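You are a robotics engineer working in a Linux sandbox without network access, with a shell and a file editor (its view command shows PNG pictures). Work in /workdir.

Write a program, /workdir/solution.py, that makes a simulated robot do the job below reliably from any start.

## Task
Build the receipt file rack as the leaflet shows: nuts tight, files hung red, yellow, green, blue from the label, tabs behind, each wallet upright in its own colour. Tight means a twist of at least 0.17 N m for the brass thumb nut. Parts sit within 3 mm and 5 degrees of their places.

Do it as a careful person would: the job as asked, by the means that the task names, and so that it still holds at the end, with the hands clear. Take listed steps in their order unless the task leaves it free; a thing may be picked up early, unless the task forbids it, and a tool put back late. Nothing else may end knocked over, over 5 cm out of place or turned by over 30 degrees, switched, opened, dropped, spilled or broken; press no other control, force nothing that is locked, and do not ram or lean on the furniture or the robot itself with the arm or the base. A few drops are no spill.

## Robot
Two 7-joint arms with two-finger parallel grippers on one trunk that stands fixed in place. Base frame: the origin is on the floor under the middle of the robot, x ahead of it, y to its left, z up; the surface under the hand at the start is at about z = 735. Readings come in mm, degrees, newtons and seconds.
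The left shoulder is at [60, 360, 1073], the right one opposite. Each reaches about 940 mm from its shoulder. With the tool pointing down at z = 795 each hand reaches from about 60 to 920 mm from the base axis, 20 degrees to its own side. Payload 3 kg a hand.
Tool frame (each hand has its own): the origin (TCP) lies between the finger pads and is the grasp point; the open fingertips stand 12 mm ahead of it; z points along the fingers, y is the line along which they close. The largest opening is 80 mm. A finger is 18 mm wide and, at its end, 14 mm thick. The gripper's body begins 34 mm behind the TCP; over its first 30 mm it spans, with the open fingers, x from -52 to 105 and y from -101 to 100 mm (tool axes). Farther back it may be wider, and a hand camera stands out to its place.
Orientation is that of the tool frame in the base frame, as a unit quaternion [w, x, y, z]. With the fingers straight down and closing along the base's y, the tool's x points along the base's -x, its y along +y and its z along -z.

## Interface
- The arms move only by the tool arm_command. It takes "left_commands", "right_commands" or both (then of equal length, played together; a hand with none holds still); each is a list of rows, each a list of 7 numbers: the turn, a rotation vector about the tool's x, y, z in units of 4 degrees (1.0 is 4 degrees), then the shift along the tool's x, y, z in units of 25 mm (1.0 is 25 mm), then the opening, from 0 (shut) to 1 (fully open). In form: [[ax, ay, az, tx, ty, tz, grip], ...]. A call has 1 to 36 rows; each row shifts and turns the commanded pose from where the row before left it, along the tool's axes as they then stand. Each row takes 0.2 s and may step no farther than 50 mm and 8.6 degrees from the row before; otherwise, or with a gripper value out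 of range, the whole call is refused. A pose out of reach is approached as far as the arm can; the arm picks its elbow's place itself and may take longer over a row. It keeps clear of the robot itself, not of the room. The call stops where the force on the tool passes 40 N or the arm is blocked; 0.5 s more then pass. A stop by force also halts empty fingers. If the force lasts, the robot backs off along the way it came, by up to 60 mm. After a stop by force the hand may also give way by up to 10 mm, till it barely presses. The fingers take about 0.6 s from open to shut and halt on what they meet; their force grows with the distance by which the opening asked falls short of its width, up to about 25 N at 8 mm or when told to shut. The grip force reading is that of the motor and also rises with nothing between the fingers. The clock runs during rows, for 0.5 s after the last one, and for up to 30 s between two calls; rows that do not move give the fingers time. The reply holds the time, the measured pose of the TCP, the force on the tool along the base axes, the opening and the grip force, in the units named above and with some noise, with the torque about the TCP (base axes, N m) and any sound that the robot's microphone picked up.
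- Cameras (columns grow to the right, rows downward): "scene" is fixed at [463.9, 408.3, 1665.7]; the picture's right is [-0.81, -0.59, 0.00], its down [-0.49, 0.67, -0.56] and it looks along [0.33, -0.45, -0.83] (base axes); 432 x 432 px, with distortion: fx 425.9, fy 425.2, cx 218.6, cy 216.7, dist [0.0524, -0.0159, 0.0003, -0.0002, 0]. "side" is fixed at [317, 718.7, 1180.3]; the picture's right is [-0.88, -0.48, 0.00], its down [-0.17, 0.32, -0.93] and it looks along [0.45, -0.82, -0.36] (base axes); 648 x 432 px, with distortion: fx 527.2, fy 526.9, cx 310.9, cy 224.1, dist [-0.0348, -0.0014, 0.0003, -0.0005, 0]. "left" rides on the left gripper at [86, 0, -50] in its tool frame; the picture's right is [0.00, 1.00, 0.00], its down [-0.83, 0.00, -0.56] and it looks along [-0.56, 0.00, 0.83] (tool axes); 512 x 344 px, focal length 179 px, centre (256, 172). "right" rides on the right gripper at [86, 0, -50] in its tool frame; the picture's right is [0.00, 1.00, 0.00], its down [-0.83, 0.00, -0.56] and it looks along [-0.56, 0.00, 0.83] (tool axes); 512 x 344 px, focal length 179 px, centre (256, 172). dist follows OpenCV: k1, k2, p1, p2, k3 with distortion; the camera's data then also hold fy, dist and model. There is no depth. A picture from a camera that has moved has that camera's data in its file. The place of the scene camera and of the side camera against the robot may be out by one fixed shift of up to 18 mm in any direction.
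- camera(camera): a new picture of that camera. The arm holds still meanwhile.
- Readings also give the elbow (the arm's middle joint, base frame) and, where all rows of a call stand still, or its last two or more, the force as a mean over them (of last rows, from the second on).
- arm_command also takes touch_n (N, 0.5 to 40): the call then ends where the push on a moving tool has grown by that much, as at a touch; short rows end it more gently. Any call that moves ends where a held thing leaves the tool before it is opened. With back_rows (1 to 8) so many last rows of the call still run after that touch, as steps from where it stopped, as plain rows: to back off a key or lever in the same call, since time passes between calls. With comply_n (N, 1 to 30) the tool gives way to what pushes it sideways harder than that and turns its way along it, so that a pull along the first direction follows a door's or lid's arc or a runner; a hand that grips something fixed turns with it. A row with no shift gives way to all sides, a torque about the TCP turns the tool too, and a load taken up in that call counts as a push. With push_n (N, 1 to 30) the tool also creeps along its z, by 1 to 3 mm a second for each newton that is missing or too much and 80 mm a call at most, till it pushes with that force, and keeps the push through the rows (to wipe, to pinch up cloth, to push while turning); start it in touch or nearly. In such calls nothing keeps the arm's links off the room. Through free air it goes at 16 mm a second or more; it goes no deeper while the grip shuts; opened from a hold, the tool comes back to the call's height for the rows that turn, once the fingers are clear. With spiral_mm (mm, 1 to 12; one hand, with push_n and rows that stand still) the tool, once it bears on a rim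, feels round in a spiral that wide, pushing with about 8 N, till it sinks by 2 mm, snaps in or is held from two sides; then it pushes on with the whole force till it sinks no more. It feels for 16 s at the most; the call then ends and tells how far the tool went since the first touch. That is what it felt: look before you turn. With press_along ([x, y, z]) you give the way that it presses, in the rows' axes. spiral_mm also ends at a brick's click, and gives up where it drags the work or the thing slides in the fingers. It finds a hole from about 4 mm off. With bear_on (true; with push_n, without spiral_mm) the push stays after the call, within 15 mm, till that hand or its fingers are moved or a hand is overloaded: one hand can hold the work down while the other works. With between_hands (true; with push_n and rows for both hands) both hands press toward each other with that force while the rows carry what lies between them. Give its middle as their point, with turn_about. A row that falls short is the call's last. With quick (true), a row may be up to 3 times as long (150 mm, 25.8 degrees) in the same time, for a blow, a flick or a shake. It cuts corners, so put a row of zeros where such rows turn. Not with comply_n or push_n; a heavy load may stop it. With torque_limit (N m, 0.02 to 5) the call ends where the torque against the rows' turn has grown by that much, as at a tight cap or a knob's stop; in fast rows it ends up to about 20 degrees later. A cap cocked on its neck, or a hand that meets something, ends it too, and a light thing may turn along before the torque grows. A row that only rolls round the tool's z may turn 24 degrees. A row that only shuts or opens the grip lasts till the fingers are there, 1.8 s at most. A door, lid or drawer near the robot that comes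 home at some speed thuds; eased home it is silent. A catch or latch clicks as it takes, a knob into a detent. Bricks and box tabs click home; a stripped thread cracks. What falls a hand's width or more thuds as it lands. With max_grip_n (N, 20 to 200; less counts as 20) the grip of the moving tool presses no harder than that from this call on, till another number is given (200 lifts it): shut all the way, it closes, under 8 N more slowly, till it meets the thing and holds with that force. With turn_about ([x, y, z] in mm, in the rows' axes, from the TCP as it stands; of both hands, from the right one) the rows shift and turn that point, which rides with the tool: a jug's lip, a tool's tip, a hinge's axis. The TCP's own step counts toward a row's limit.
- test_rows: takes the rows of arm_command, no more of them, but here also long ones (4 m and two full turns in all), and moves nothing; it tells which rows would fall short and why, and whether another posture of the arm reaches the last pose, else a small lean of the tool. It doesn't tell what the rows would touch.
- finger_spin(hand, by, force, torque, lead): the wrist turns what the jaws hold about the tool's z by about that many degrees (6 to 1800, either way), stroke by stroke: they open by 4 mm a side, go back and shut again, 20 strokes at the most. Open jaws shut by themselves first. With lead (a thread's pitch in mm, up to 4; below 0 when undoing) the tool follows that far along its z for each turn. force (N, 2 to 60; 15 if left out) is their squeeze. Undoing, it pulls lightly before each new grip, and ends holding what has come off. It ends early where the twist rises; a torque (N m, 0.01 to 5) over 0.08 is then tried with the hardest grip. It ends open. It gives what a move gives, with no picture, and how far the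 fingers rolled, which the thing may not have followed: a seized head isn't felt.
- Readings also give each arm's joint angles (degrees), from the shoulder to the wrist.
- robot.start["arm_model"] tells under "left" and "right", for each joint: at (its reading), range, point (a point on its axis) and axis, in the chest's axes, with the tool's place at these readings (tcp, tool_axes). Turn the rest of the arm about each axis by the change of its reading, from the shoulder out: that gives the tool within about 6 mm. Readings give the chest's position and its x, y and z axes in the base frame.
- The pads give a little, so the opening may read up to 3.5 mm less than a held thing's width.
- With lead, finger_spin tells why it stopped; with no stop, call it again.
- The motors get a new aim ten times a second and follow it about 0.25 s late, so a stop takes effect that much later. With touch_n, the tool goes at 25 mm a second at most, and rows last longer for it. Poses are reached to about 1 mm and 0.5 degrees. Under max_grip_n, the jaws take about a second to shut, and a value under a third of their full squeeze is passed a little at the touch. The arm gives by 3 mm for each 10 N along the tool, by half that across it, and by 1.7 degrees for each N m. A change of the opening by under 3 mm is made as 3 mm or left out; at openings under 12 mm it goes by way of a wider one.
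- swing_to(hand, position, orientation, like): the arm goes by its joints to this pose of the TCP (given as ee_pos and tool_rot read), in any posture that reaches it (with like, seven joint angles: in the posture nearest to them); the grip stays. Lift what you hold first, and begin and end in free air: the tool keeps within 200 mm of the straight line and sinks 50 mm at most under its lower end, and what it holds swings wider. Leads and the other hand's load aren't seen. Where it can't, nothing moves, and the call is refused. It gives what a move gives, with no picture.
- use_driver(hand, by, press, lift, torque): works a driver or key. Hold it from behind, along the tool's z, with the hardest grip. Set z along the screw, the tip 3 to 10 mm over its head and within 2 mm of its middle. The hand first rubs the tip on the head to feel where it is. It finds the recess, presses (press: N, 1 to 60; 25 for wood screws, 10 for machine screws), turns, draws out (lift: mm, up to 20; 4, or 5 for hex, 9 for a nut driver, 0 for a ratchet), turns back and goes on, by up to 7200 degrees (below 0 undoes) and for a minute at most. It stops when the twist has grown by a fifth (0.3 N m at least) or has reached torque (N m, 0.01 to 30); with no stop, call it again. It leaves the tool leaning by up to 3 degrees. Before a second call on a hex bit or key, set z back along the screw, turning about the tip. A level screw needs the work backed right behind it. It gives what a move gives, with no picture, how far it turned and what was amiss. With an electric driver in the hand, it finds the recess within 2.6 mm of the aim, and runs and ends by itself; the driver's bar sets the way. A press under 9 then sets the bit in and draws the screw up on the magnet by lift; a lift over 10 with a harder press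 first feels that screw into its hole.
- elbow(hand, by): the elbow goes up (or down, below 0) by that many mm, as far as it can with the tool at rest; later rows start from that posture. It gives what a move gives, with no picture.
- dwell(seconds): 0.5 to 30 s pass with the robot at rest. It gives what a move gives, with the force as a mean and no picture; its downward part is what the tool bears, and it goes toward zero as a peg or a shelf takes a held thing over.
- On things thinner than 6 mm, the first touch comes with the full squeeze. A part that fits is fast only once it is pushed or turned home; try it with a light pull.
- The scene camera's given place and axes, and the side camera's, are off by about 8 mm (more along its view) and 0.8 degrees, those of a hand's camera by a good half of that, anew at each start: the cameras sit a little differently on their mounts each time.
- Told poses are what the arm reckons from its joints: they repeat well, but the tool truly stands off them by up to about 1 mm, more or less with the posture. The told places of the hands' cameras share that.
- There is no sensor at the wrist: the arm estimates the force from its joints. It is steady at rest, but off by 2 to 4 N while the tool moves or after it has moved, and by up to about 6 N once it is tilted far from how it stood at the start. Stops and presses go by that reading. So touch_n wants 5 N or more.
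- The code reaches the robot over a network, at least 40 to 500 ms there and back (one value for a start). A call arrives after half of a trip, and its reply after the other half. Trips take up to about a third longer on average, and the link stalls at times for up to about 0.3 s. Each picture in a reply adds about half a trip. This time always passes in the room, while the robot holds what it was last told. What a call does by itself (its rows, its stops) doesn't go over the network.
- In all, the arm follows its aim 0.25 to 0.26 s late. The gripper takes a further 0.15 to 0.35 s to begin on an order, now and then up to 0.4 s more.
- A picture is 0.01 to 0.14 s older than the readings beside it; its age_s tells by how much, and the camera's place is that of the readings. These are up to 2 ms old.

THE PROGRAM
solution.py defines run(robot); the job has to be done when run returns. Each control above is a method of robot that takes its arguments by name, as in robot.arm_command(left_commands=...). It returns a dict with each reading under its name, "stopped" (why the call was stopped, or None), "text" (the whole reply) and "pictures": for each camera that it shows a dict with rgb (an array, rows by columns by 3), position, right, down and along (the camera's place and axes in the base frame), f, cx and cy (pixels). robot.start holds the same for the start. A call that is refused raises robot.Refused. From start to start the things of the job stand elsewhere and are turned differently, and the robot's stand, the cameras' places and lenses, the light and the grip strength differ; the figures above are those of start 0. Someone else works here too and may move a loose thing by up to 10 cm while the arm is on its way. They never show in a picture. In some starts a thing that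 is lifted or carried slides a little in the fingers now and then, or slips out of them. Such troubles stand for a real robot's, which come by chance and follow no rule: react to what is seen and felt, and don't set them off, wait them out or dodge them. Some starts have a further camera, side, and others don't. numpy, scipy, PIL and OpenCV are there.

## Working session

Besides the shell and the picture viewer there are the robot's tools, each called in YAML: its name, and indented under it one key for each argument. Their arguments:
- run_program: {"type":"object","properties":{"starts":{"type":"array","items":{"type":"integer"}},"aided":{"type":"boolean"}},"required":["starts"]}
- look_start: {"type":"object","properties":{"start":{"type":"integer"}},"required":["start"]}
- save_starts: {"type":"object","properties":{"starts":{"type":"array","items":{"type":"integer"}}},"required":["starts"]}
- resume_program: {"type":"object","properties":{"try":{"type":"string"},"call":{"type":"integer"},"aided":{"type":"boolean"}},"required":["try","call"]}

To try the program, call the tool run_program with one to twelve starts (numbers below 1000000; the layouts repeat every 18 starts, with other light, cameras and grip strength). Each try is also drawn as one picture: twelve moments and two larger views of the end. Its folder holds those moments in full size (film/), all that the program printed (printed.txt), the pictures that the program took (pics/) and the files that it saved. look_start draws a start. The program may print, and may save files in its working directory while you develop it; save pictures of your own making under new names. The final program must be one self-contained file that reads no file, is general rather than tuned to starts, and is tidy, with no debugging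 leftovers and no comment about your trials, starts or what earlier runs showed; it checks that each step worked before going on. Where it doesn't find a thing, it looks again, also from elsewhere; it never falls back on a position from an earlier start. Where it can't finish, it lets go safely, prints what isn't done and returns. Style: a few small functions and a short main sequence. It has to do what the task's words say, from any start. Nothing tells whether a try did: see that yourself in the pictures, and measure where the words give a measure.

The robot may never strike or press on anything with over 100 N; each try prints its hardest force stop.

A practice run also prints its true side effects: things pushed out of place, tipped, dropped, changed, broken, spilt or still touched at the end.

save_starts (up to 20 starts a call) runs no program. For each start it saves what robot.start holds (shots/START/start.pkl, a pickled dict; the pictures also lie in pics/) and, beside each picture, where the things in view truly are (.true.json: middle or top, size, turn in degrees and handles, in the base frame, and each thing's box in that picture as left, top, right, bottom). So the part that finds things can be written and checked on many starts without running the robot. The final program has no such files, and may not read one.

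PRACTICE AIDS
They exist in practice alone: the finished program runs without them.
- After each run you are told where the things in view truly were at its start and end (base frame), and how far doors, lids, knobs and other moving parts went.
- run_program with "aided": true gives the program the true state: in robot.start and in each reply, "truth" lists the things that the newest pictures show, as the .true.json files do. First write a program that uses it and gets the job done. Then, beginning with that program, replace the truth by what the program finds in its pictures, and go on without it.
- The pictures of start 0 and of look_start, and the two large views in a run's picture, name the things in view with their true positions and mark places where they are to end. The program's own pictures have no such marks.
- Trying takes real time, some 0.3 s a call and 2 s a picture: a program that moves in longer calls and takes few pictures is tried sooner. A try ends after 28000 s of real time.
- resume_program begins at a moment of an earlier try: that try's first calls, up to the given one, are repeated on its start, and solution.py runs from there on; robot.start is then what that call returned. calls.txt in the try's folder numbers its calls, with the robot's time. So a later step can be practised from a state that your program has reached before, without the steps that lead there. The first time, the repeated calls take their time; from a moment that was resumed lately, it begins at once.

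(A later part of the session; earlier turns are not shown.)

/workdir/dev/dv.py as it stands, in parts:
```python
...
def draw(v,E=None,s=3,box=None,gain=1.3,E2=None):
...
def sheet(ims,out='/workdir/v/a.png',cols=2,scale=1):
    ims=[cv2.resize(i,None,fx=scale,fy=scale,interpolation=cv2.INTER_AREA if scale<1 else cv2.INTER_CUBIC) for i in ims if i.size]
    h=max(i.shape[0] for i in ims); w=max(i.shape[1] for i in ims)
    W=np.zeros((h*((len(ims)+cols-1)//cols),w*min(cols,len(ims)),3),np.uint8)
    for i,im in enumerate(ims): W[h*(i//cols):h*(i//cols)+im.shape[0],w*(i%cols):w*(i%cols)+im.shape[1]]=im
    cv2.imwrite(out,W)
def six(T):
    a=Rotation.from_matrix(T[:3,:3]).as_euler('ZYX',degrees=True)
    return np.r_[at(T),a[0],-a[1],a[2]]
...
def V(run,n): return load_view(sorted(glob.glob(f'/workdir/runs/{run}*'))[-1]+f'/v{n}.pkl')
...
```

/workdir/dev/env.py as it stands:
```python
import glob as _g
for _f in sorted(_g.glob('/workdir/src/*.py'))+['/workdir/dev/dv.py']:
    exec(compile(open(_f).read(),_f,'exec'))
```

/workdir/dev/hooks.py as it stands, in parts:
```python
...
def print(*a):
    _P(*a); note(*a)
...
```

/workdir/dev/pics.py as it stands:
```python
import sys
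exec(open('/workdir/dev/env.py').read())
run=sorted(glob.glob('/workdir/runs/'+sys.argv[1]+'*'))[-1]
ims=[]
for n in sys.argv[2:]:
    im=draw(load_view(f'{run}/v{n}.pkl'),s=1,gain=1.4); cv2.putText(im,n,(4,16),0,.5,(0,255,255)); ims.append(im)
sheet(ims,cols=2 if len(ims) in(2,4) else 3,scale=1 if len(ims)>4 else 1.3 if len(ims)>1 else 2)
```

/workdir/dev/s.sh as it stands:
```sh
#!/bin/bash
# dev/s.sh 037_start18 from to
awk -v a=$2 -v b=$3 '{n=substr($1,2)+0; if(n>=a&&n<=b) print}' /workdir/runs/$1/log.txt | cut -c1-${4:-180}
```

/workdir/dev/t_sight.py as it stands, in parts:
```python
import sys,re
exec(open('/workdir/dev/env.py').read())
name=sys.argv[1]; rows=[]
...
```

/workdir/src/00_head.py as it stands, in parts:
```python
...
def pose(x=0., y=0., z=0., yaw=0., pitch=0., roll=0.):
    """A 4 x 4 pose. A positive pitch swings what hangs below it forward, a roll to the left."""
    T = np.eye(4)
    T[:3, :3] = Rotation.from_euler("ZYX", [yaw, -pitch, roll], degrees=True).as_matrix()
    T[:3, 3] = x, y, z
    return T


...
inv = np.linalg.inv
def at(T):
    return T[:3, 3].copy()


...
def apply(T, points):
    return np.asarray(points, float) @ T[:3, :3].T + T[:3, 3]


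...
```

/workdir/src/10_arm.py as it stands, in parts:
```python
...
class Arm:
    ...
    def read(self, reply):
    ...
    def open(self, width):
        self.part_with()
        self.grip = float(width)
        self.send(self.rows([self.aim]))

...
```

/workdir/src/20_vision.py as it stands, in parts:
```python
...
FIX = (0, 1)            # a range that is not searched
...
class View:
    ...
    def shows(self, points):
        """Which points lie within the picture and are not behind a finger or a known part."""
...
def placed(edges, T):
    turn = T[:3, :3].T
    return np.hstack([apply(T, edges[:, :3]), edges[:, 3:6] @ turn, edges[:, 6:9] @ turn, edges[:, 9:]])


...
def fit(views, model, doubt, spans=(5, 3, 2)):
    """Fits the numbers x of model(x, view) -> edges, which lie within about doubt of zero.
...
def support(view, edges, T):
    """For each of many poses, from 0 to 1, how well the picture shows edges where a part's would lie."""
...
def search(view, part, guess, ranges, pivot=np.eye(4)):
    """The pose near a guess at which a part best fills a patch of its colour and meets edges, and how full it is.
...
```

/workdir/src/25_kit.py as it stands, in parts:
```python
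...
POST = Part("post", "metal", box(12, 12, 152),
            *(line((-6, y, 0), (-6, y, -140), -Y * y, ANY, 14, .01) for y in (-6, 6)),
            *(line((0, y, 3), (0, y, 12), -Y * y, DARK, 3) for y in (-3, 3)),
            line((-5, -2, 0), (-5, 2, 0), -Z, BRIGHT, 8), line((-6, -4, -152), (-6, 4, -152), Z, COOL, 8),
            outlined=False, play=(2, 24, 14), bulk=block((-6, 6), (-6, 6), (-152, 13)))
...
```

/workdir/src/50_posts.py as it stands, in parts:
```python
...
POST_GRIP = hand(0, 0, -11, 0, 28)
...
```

```bash
cd /workdir; S(){ grep -v "^\[[0-9]*\]   [lr] \|REPORT\|locate\|checkpoint\|\] base\|swing\|calibrate\|match\|sight" runs/041_start$1/log.txt | sed 's/  */ /g; s/np.float64//g' | cut -c1-${4:-170} | sed -n $2,$3p; }; S 0 1 45; grep swing runs/041_start0/log.txt | head -5
```

```text
[117] weight high -0.16
[123] post 123 [-0.57 0.42 -0.08 -0.06] 0.57
[126] INJECT post 3 4
[136] TEXT the right tool went since the first touch: [-0.2, -2.9, -2.1]
[137] post rest 17.01
[145] TEXT the right tool went since the first touch: [-0.2, -2.4, -1.8]
[146] post rest 14.48
[154] TEXT the right tool went since the first touch: [-2.1, -0.3, -2.1]
[155] post rest 12.49
[157] the far left post: a post does not go into its socket
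[157] where plant_post:935 <- set_post:942 <- attempt:1530
[158] TRUTH [([690.0, 19.0, 844.0], -90.0, 0), ([775.0, -268.0, 826.0], -90.0, 0), ([830.0, -268.0, 826.0], -90.0, 0), ([885.0, -268.0, 826.0], -90.0, 0)]
[160] test 4 every row is in reach
[186] boss [(0.45), (0.45), (0.25), (0.25)] [ 699.4 -328.34 902.66 176.06 -0.11 -0.02]
[186] hunted post [ 699.4 -328.34 902.66 -3.94 0.11 0.02] 0.12
[190] post 190 [-2.4 -0.13 -0.44 0.12] 0.67
[202] TEXT the right tool went since the first touch: [-1.9, -0.7, -0.1]
[203] post rest 4.05
[212] post 212 [ 0.55 0.62 0.04 -0.07] 0.98
[224] post rest -0.1
[234] post 234 [ 2.51 -0.26 0.52 0.13] 0.85
[239] INJECT post 0 12
[241] LOST post [ 754.47 -189.86 941.94 0.22 0.38 -0.06] 0.0 after 5.4 [-23.9 78.9 46.7]
[241] the near left post: the post slipped out of the fingers
[241] where send:167 <- _logged:1630 <- glide:180 <- move:189 <- plant_post:921 <- set_post:945 <- attempt:1530
[242] TRUTH [([854.0, 19.0, 832.0], -90.0, 0), ([768.0, -162.0, 772.0], 60.0, 90), ([830.0, -268.0, 826.0], -90.0, 0), ([885.0, -268.0, 826.0], -90.0, 0)]
[264] boss [(0.36), (0.36), (0.31), (0.31)] [769.59 -92.02 772.12 -91.05 89.68 -0. ]
[264] hunted post [769.59 -92.02 772.12 -1.05 -0. -89.68] 89.68
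[265] test 8 every row is in reach
[265] transfer right [ 768.21 -167.05 779.7 88.95 0.32 -0. ] [ 623.27 -411.68 758. 90.15 -0. 0. ] [ -8. 0. -75. 0. 90. 0.] 883.0
[291] boss [(0.35), (0.35), (0.2), (0.2)] [ 623.14 -336.84 750.05 -89.56 89.67 0. ]
[291] hunted post [ 623.14 -336.84 750.05 0.44 -0. -89.67] 89.67
[292] test 15 every row is in reach
[292] transfer right [ 623.66 -405.9 760.05 90.44 -29.67 -0. ] [ 690.65 -326.5 827. 0.15 60. 0. ] [-10.39 0. -69. 0. 60. 0. ] 860.05
[298] TEXT the right forearm leant on something, up to 155 N
[298] the near left post: the right hand met something on its way
[298] where glide:181 <- move:189 <- put_down:1391 <- transfer:1439 <- recover:1484 <- attempt:1529
[299] TRUTH [([854.0, 19.0, 832.0], -90.0, 0), ([669.0, -347.0, 858.0], -140.0, 39), ([830.0, -268.0, 826.0], -90.0, 0), ([885.0, -268.0, 826.0], -90.0, 0)]
[300] TEXT the right forearm leant on something, up to 41 N
[301] test 5 every row is in reach
[302] TEXT the right forearm leant on something, up to 47 N
[302] the near left post: the right hand met something on its way
[302] where glide:181 <- move:189 <- put_down:1391 <- put_back:1403 <- recover:1473 <- attempt:1529
[303] TRUTH [([854.0, 19.0, 832.0], -90.0, 0), ([670.0, -347.0, 859.0], -140.0, 39), ([830.0, -268.0, 826.0], -90.0, 0), ([885.0, -268.0, 826.0], -90.0, 0)]
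[304] TEXT the right forearm leant on something, up to 38 N
[2] swing right [-0.1  0.   0.4] 0.11 [1.1, -20.0, 0.2, 144.8, 0.1, 55.2, 1.3]
[26] swing left [0.2  0.7  0.61] 0.38 [0.5, -19.9, 0.6, 144.6, 0.6, 55.5, 0.6]
[59] swing right [ 0.44  0.53 -0.16] 0.34 [0.3, -20.1, 1.2, 144.9, 0.3, 55.0, 1.5]
[74] swing left [ 0.    0.1  -0.59] 0.28 [-0.2, -20.0, 1.5, 144.9, 0.4, 55.0, 1.1]
[168] swing right [ 0.54 -0.17 -0.06] 0.23 [0.6, -20.0, 0.7, 144.7, 0.3, 55.3, 0.9]
```

```bash
cd /workdir && E(){ echo "# $1"; awk -v a=$2 -v b=$3 '$1>=a && $1<=b' runs/041_start$1/elbow.txt | sed 's/\.//g; s/  */ /g'; }; E 0 291 302; grep -h "\] elbow\|leant" runs/041_start*/log.txt | cut -c1-250 | head -20; for s in 3 17 6 26 4; do echo "## $s";  grep "transfer right\|transfer left\|short by\|cannot reach\|hand met\|LOST\|passed\|leant" runs/041_start$s/log.txt | sed 's/  */ /g' | cut -c1-230 | head -12; done
```

```text
# 0
293 r [ 629 -389 1020 68 -22 -0] elbow [ 205 -362 1366] j [ -6 12 10 110 -24 70 -54]
294 r [ 624 -393 781 91 -30 0] elbow [ 305 -372 1289] j [ -5 34 8 118 -54 44 -44]
295 r [ 624 -406 759 91 -30 -0] elbow [ 315 -376 1276] j [ -6 37 6 116 -56 42 -43]
296 r [ 624 -406 759 91 -30 -0] elbow [ 315 -376 1276] j [ -5 37 6 116 -56 42 -43]
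297 r [ 661 -361 860 40 21 -0] elbow [ 258 -431 1323] j [-31 27 29 127 9 14 -54]
298 r [ 665 -352 864 41 21 -1] elbow [ 232 -596 1219] j [-69 57 66 121 -68 34 -2]
300 l [ 480 349 1040 0 0 -0] elbow [ 29 358 1398] j [ 0 -20 1 145 0 55 2]
302 r [ 665 -352 865 41 21 -1] elbow [ 232 -596 1219] j [-69 57 66 121 -68 34 -3]
[298]    TEXT the right forearm leant on something, up to 155 N
[300]    TEXT the right forearm leant on something, up to 41 N
[302]    TEXT the right forearm leant on something, up to 47 N
[304]    TEXT the right forearm leant on something, up to 38 N
[306]    TEXT the right forearm leant on something, up to 42 N
[308]    TEXT the right forearm leant on something, up to 30 N
[310]    TEXT the right forearm leant on something, up to 36 N
[312]    TEXT the right forearm leant on something, up to 23 N
[314]    TEXT the right forearm leant on something, up to 33 N
[316]    TEXT the right forearm leant on something, up to 15 N
[318]    TEXT the right forearm leant on something, up to 24 N
[110] elbow [239.8, -439.0, 1334.1] [-36.9, 23.9, 32.8, 129.8, 20.7, 26.9, -97.3] [ 612.55 -367.29  853.28] bow: [239.8, -439.0, 1334.1]
[112] elbow [240.0, -389.0, 1344.0] [-14.1, 19.4, 10.7, 128.7, 35.4, 31.8, -106.8] [ 611.95 -366.69  861.68] 0.0, -389.0, 1344.0]
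[131] elbow [244.0, -412.0, 1338.0] [-24.7, 21.8, 21.1, 129.0, 29.2, 29.2, -103.7] [ 611.95 -367.89  851.78] bow: [244.0, -412.0, 1338.0]
[267] elbow [263.0, -389.1, 1326.9] [-18.2, 25.2, 25.7, 121.8, -8.9, 29.5, -39.1] [ 652.15 -271.89  871.58] bow: [263.0, -389.1, 1326.9]
[303]    TEXT the right forearm leant on something, up to 58 N
[308] elbow [267.8, -376.9, 1323.9] [-15.7, 26.5, 29.2, 130.3, 26.4, -5.2, -46.8] [ 669.25 -248.89  880.78] 323.9]
[444] elbow [261.0, -347.1, 1329.9] [0.2, 23.5, 8.8, 118.1, -3.0, 37.6, -48.5] [ 649.85 -266.09  876.88] 7.1, 1329.9]
[509]    TEXT the right forearm leant on something, up to 46 N
[514] elbow [270.1, -371.1, 1322.8] [-14.1, 26.6, 29.6, 129.0, 37.1, -5.4, -57.0] [ 669.65 -245.79  880.88] s far as the arm can: row 1
## 3
[166] LOST post [707.93 -24.2 944.88 0. 0.13 -0.47] 5.3 after 5.8 [-16.1 144.4 48.7]
[195] transfer right [698.41 54.61 779.69 100.36 -0.17 -0. ] [ 623.12 -311.58 758. 90.04 -0. 0. ] [ -8. 0. -75. 0. 90. 0.] 858.0
[225] transfer right [ 624.5 -311.34 757.27 89.82 0.05 -0. ] [ 623.12 -311.58 758. 90.04 -0. 0. ] [ -8. 0. -75. 0. 90. 0.] 779.27
[254] transfer right [ 624.4 -305.69 760.39 89.39 -30.4 0. ] [ 690.66 -226.53 827. 0.04 60. 0. ] [-10.39 0. -69. 0. 60. 0. ] 860.39
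[261] TEXT right hand out of reach, approached as far as the arm can: row 4 (row 4: joint 6 at its end (1 is at the shoulder); short by 4.0 mm and 5.0 degrees)
[261] the far left post: the right arm cannot reach that far
[264] test 3 right hand would fall short: row 2, 3 (row 2: joint 6 at its end (1 is at the shoulder); short by 33.0 mm and 16.0 degrees; another posture of the arm reaches the last pose)
[296] transfer right [ 623.59 -305.6 760. 89.96 -30.06 0. ] [ 690.66 -226.53 827. 0.04 60. 0. ] [-10.39 0. -69. 0. 60. 0. ] 860.0
[303] TEXT the right forearm leant on something, up to 58 N
[303] the far left post: the right hand met something on its way
[406] LOST post [690.71 -94.67 942.38 -0.14 0.24 -0.08] 0.0 after 5.9 [-142.6 74.2 46.9]
[431] transfer right [700.56 -73.19 781.83 115.83 -29.58 -0. ] [ 690.66 -226.53 827. 0.04 60. 0. ] [-10.39 0. -69. 0. 60. 0. ] 881.83
## 17
[143] LOST post [ 710.35 -130.88 942.53 0.03 0.24 0.11] 0.0 after 5.0 [-9.1 87. 47.1]
[167] transfer right [ 715.57 -113.69 782.03 89.58 -30.31 -0. ] [ 689.66 -274.84 827. -0.04 60. 0. ] [-10.39 0. -69. 0. 60. 0. ] 882.03
[172] TEXT right hand out of reach, approached as far as the arm can: row 2 (row 2: joint 6 at its end (1 is at the shoulder); short by 5.0 mm and 4.0 degrees)
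[172] the far left post: the right arm cannot reach that far
[175] test 3 right hand would fall short: row 2, 3 (row 2: joint 6 at its end (1 is at the shoulder); short by 51.0 mm and 14.0 degrees; another posture of the arm reaches the last pose)
[205] transfer right [ 621.83 -359.26 757.09 89.97 0.12 -0. ] [ 621.99 -359.79 758. 89.96 -0. 0. ] [ -8. 0. -75. 0. 90. 0.] 779.09
[233] transfer right [ 621.48 -354.05 759.83 89.76 -30.1 -0. ] [ 689.66 -274.84 827. -0.04 60. 0. ] [-10.39 0. -69. 0. 60. 0. ] 859.83
[264] transfer right [ 721.11 -274.22 882.7 179.89 3.93 -0.14] [ 700.06 -274.85 885. -0.04 -5. -0. ] [ 0. 0. -11. 0. -5. 0.] 904.7
[296] transfer right [ 545.74 -274.71 753.22 179.89 -44.57 0. ] [ 697.23 -274.85 887.83 -0.04 45. 0. ] [-2.83 0. -8.17 0. 45. 0. ] 853.22
[359] LOST post [ 754.35 -137.75 943.03 -0.36 0.24 -0.03] 0.0 after 5.0 [-23.5 79.2 46.9]
[383] transfer right [ 762.7 -121.36 779.86 89.49 0.16 -0. ] [ 621.99 -359.79 758. 89.96 -0. 0. ] [ -8. 0. -75. 0. 90. 0.] 883.0
[411] transfer right [ 621.52 -353.01 759.93 89.59 -30.38 -0. ] [ 689.66 -274.84 827. -0.04 60. 0. ] [-10.39 0. -69. 0. 60. 0. ] 859.93
## 6
[144] LOST post [712.96 -80.81 942.52 0.03 -0.09 0.11] 0.0 after 5.7 [-9.8 86.5 46.8]
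[168] test 16 right hand would fall short: row 4, 5, 6, 15, 16 (row 4: the arm is stretched; short by 5.0 mm and 19.0 degrees; another posture of the arm reaches the last pose)
[169] transfer right [717. -63.81 779.39 90.28 0.11 -0. ] [ 621.83 -310.17 758. 90. -0. 0. ] [ -8. 0. -75. 0. 90. 0.] 883.0
[198] transfer right [ 621.18 -304.51 760.45 89.75 -30.12 -0. ] [ 689.43 -225.17 827. 0. 60. 0. ] [-10.39 0. -69. 0. 60. 0. ] 860.45
[207] TEXT right hand out of reach, approached as far as the arm can: row 3 (row 3: joint 6 at its end (1 is at the shoulder); short by 4.0 mm and 5.0 degrees)
[207] the far left post: the right arm cannot reach that far
[210] test 3 right hand would fall short: row 2, 3 (row 2: joint 6 at its end (1 is at the shoulder); short by 32.0 mm and 16.0 degrees; another posture of the arm reaches the last pose)
[243] transfer right [ 620.82 -239.01 759.84 90.4 -29.88 -0. ] [ 689.43 -225.17 891. 0. 60. 0. ] [-10.39 0. -5. 0. 60. 0. ] 859.84
[250] TEXT right hand out of reach, approached as far as the arm can: row 3 (row 3: joint 6 at its end (1 is at the shoulder); short by 3.0 mm and 5.0 degrees)
[250] the far left post: the right arm cannot reach that far
[253] test 3 right hand would fall short: row 2, 3 (row 2: joint 6 at its end (1 is at the shoulder); short by 15.0 mm and 10.0 degrees; another posture of the arm reaches the last pose)
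[284] transfer right [ 621.1 -272.44 760.11 90.45 -29.32 -0. ] [ 689.43 -225.17 859. 0. 60. 0. ] [-10.39 0. -37. 0. 60. 0. ] 860.11
## 26
[134] LOST post [705.1 23.23 943.52 0.03 -0.12 -0.36] 5.8 after 5.6 [-16.3 142.8 48. ]
[160] transfer left [704.9 84.5 781.87 -88.01 29.96 0. ] [ 689.14 -177.06 827. -179.98 -60. 0. ] [-10.39 0. -69. 180. -60. 0. ] 881.87
[168] TEXT left hand out of reach, approached as far as the arm can: row 21 (row 21: joint 2, 7 at its end (1 is at the shoulder); short by 15.0 mm and 6.0 degrees)
[168] the far left post: the left arm cannot reach that far
[171] TEXT left hand out of reach, approached as far as the arm can: row 2 (row 2: joint 2, 7 at its end (1 is at the shoulder); short by 15.0 mm and 6.0 degrees)
[171] the far left post: the left arm cannot reach that far
[174] TEXT left hand out of reach, approached as far as the arm can: row 2 (row 2: joint 2, 7 at its end (1 is at the shoulder); short by 15.0 mm and 6.0 degrees)
[174] the far left post: the left arm cannot reach that far
[177] TEXT left hand out of reach, approached as far as the arm can: row 2 (row 2: joint 2, 7 at its end (1 is at the shoulder); short by 15.0 mm and 6.0 degrees)
[177] the far left post: the left arm cannot reach that far
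[180] TEXT left hand out of reach, approached as far as the arm can: row 2 (row 2: joint 2, 7 at its end (1 is at the shoulder); short by 15.0 mm and 6.0 degrees)
[180] the far left post: the left arm cannot reach that far
## 4
[142] LOST post [ 721.85 -218.62 943.56 0.06 -0.34 0.22] 0.0 after 4.2 [ 0.7 -0.1 47.3]
[219] LOST post [730.22 -61.82 942.76 -0.06 0.35 0.25] 0.0 after 5.5 [-49.2 156.3 46.8]
[247] transfer right [744.85 -65.3 778.98 92.18 0.15 -0. ] [ 622.71 -392.75 758. 89.93 -0. 0. ] [ -8. 0. -107. 0. 90. 0.] 858.0
[276] transfer right [ 623.15 -392.9 756.96 89.97 -0.05 -0. ] [ 622.71 -392.75 758. 89.93 -0. 0. ] [ -8. 0. -107. 0. 90. 0.] 778.96
[304] transfer right [ 622.5 -392.81 757.33 89.82 -0.18 -0. ] [ 622.71 -392.75 758. 89.93 -0. 0. ] [ -8. 0. -107. 0. 90. 0.] 779.33
[332] transfer right [ 622.82 -392.53 757.1 89.68 0.04 -0. ] [ 622.71 -392.75 758. 89.93 -0. 0. ] [ -8. 0. -107. 0. 90. 0.] 779.1
[344] r 1 at [ 590.79 -296.17 767.96] err [2.75 0.29 8.22] [ 0.1 -2.2 0.1] f [-3.1 0.4 9.7] t [ 0.36 -0.22 0.4 ] w 40.3 row 1 (right hand): the force on the tool passed its limit a
[344] the near left post: the right hand met something on its way
```

```bash
cd /workdir && dev/s.sh 041_start0 120 158 210 | grep -v "\] base" | sed 's/  */ /g' | cut -c1-170; grep "sight post\|post rest" runs/041_start0/log.txt | head -12; python3 dev/pics.py 041_start0 133 141
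```

```text
[123] post 123 [-0.57 0.42 -0.08 -0.06] 0.57
[126] INJECT post 3 4
[133] sight post 133 [ 0.58 0.67 2.18 0.01 -2.65 -0.38] 0.81
[135] r 9 touch_n=5 at [690.34 18.93 907.94] err [ 0.24 0.25 17.1 ] [ 0.2 -0.1 0.1] f [-2. 0.7 1.2] t [-0.15 -0.05 0.22] w 11.4 row 3 (right hand): TOUCH; the commanded p
[136] r 4 push_n=10 spiral_mm=3 at [690.44 16.13 905.94] err [ 0.31 -2.64 -2. ] [ 0.4 -0.4 -1.1] f [0.7 2.1 8.9] t [-0.07 -0.1 0.03] w 11.4 
[136] TEXT the right tool went since the first touch: [-0.2, -2.9, -2.1]
[137] r 4 push_n=15 at [690.24 17.13 905.84] err [ 0.11 -1.64 -0.1 ] [ 0.4 -0.4 -0. ] f [-0.3 1.6 13.9] t [-0.26 0.02 0.07] w 11.4 
[137] post rest 17.01
[141] sight post 141 [-0.04 -0.39 -0.64 0.01 0.16 0.66] 0.83
[144] r 9 touch_n=5 at [690.34 18.83 906.04] err [ 0.5 -0.03 14.58] [ 0. 0.1 -0. ] f [0.1 1.3 0. ] t [-0.15 -0.2 -0.01] w 11.4 row 4 (right hand): TOUCH; the commanded po
[145] r 4 push_n=10 spiral_mm=3 at [689.64 16.33 904.04] err [-0.2 -2.52 -2. ] [ 0.6 -0.1 -0.7] f [-0.3 1.5 7.4] t [-0.12 -0.14 0.23] w 11.6 
[145] TEXT the right tool went since the first touch: [-0.2, -2.4, -1.8]
[146] r 4 push_n=15 at [689.74 16.63 903.94] err [-0.1 -2.22 -0.1 ] [ 0.7 -0.1 -0.2] f [-1. 1. 14.5] t [-0.17 -0.01 0.21] w 11.6 
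[146] post rest 14.48
[150] sight post 150 [ 0.03 -0.07 -0.2 -0.01 0.29 0.74] 0.83
[153] r 9 touch_n=5 at [690.44 19.03 904.24] err [ 0.12 0.19 12.56] [-0.3 -0.1 -0.2] f [-0.7 2. 0.4] t [-0.09 -0.02 0.06] w 11.6 row 5 (right hand): TOUCH; the commanded 
[154] r 4 push_n=10 spiral_mm=3 at [687.94 18.23 902.14] err [-2.34 -0.69 -2.1 ] [-0.2 -0.2 -0.8] f [-0.3 2.3 8.6] t [-0.12 -0.17 0.03] w 11.6 
[154] TEXT the right tool went since the first touch: [-2.1, -0.3, -2.1]
[155] r 4 push_n=15 at [688.34 18.43 902.14] err [-1.94 -0.49 0. ] [-0. -0.2 -0.3] f [-1. 2. 15.1] t [-0.16 -0.02 0.01] w 11.6 
[155] post rest 12.49
[157] the far left post: a post does not go into its socket
[157] where plant_post:935 <- set_post:942 <- attempt:1530
[157] REPORT left [ 480. 350. 1039. 0. 0. 0.] False
[157] REPORT right [690. 18. 914. 1. 30. -2.] 11.7
[158] TRUTH [([690.0, 19.0, 844.0], -90.0, 0), ([775.0, -268.0, 826.0], -90.0, 0), ([830.0, -268.0, 826.0], -90.0, 0), ([885.0, -268.0, 826.0], -90.0, 0)]
[133] sight post 133 [ 0.58  0.67  2.18  0.01 -2.65 -0.38] 0.81
[137] post rest 17.01
[141] sight post 141 [-0.04 -0.39 -0.64  0.01  0.16  0.66] 0.83
[146] post rest 14.48
[150] sight post 150 [ 0.03 -0.07 -0.2  -0.01  0.29  0.74] 0.83
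[155] post rest 12.49
[198] sight post 198 [ 0.09  0.05 -1.88  0.02  0.23  0.54] 0.9
[203] post rest 4.05
[220] sight post 220 [-0.04  0.28 -0.8   0.   -0.06  0.11] 1.0
[224] post rest -0.1
```

View /workdir/v/a.png

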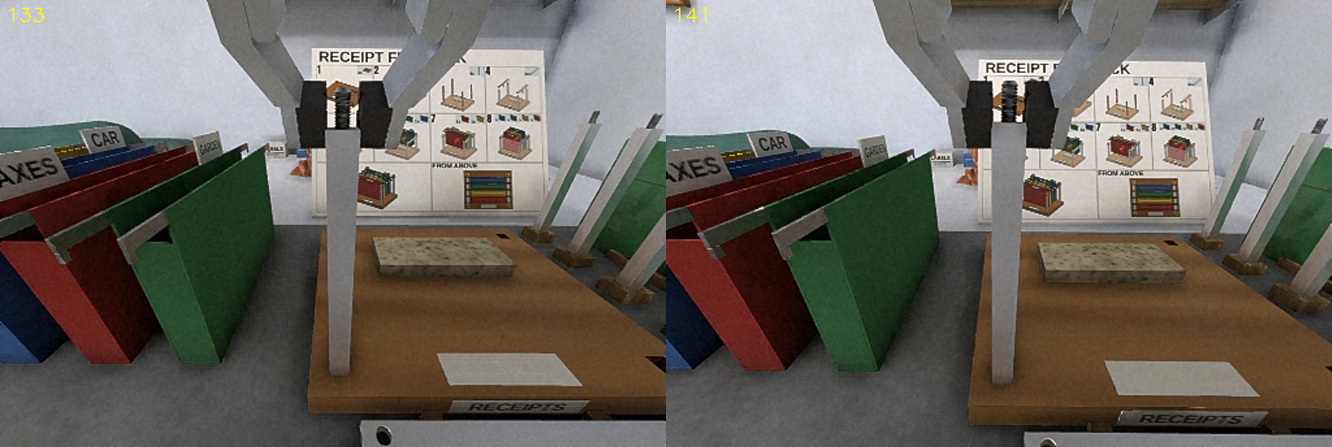

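```bash
cd /workdir && cat dev/t_sight.py; python3 - <<'EOF'
exec(open('/workdir/dev/env.py').read())
part=POST
for n in (133,141):
    view=V('041_start0',n); load=inv(POST_GRIP); T=view.tool@load; pivot=pose(*at(inv(load))); along,down,pitch=part.play
    def refined(T,spans,slack=1.):
        edges = part.edges(T, view)
        x, share = fit([view], lambda x, _: placed(edges, T @ pivot @ pose(*x) @ inv(pivot)),(along / 4, 1, slack * min(down, 10) / 3, .3, slack * pitch / 4, 1), spans)
        return share + .06 * (slack < 1), T @ pivot @ pose(*x) @ inv(pivot)
    found, _ = search(view, part, T @ pose(z=-down / 3), [(along, 1), FIX, (down * .8, 1), FIX, (pitch, 1)], pivot)
    print(six(inv(T)@found))
    R=[refined(T, (3, 2, 2), .2), refined(T, (10, 6, 3, 2)), refined(T, (4, 3, 2)),refined(found, (3, 2, 2)),refined(T@pose(z=-16), (3, 2, 2))]
    for s,U in R: print(round(s,2),six(inv(T)@U),support(view,part.edges(U,view),U[None]),view.shows(apply(U,part.edges(U,view)[:,:3])).sum())
sheet([draw(view,placed(part.edges(U,view),U),s=3,box=14) for s,U in R],cols=5)
EOF
```

```text
import sys,re
exec(open('/workdir/dev/env.py').read())
name=sys.argv[1]; rows=[]
def note(*a): out.append(a)
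for d in sorted(sum((glob.glob(f'/workdir/runs/{r}*') for r in sys.argv[2:]),[])):
    L=open(d+'/log.txt').read().split('\n'); prev=-99
    for i,l in enumerate(L):
        m=re.match(r'\[\d+\] sight (.*?) (\d+) \[(.*)\] (.*)',l)
        if not m or name not in m[1]: continue
        n=int(m[2]); again=n-prev<11 and name in('post','rail','weight'); prev=n
        if again: continue
        v=load_view(f'{d}/v{n}.pkl')
        c=m[1].split()[0]
        part,grip={'post':(POST,POST_GRIP),'rail':(RAIL,RAIL_GRIP),'nut':(NUT,nut_grip()),'weight':(WEIGHT,WEIGHT_GRIP)}.get(name) or ((FILES[c],hand(-15,-14 if c=='red' else 14,-3,0,10)) if name=='file' else (WALLETS[c],WALLET_GRIP))
        class A: pass
        arm=A(); arm.look=lambda:v; arm.part=part; arm.tool=v.tool; arm.load=inv(grip); out=[]
        try: sight(arm)
        except Trouble: pass
        new=out[0][3]; old=vec(*m[3].split()); tz=np.nan
        for l2,l3 in zip(L[i:i+12],L[i+1:i+13]):
            if ' rest ' in l3:
                tz={'post':891,'rail':908}[name]-float(re.search(r'at \[(.*?)\]',l2)[1].split()[2]); break
        rows.append(np.r_[new,out[0][4],new[2]-tz,old[2]-tz])
        if np.abs(new-old).max()>1.5 or np.abs(new).max()>2.5 or out[0][4]<.65: print(d[-11:],n,m[1],'new',new.round(1),round(out[0][4],2),'old',old.round(1),m[4],'z true',round(tz,1))
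rows=np.array(rows); print(len(rows),'median',np.nanmedian(rows,0),'mad',np.nanmedian(np.abs(rows-np.nanmedian(rows,0)),0)*1.5)
[  2.36  -0.   -16.99  -0.     0.75  -0.  ]
0.71 [-0.04  0.53 -0.01 -0.02 -0.31 -0.36] [0.46] 48
0.81 [ 0.58  0.67  2.18  0.01 -2.65 -0.38] [0.61] 48
0.79 [ 0.07  0.47  1.1  -0.02 -0.61 -0.31] [0.55] 48
0.79 [  2.27   0.11 -17.08  -0.01   0.83  -0.13] [0.68] 48
0.75 [  0.16   0.47 -17.     0.    -0.72  -0.4 ] [0.62] 48
[ -2.93   0.   -14.03   0.     2.25  -0.  ]
0.77 [-0.15  0.2  -0.27 -0.01 -0.84  0.29] [0.53] 48
0.79 [ 0.82  0.22  1.32  0.01 -4.29  0.39] [0.61] 48
0.79 [ 0.28  0.22 -0.34 -0.   -2.    0.31] [0.56] 48
0.78 [ -2.91   0.17 -14.1   -0.01   2.1    0.5 ] [0.61] 50
0.9 [  0.15   0.27 -10.65  -0.01  -1.55   0.29] [0.67] 48
```

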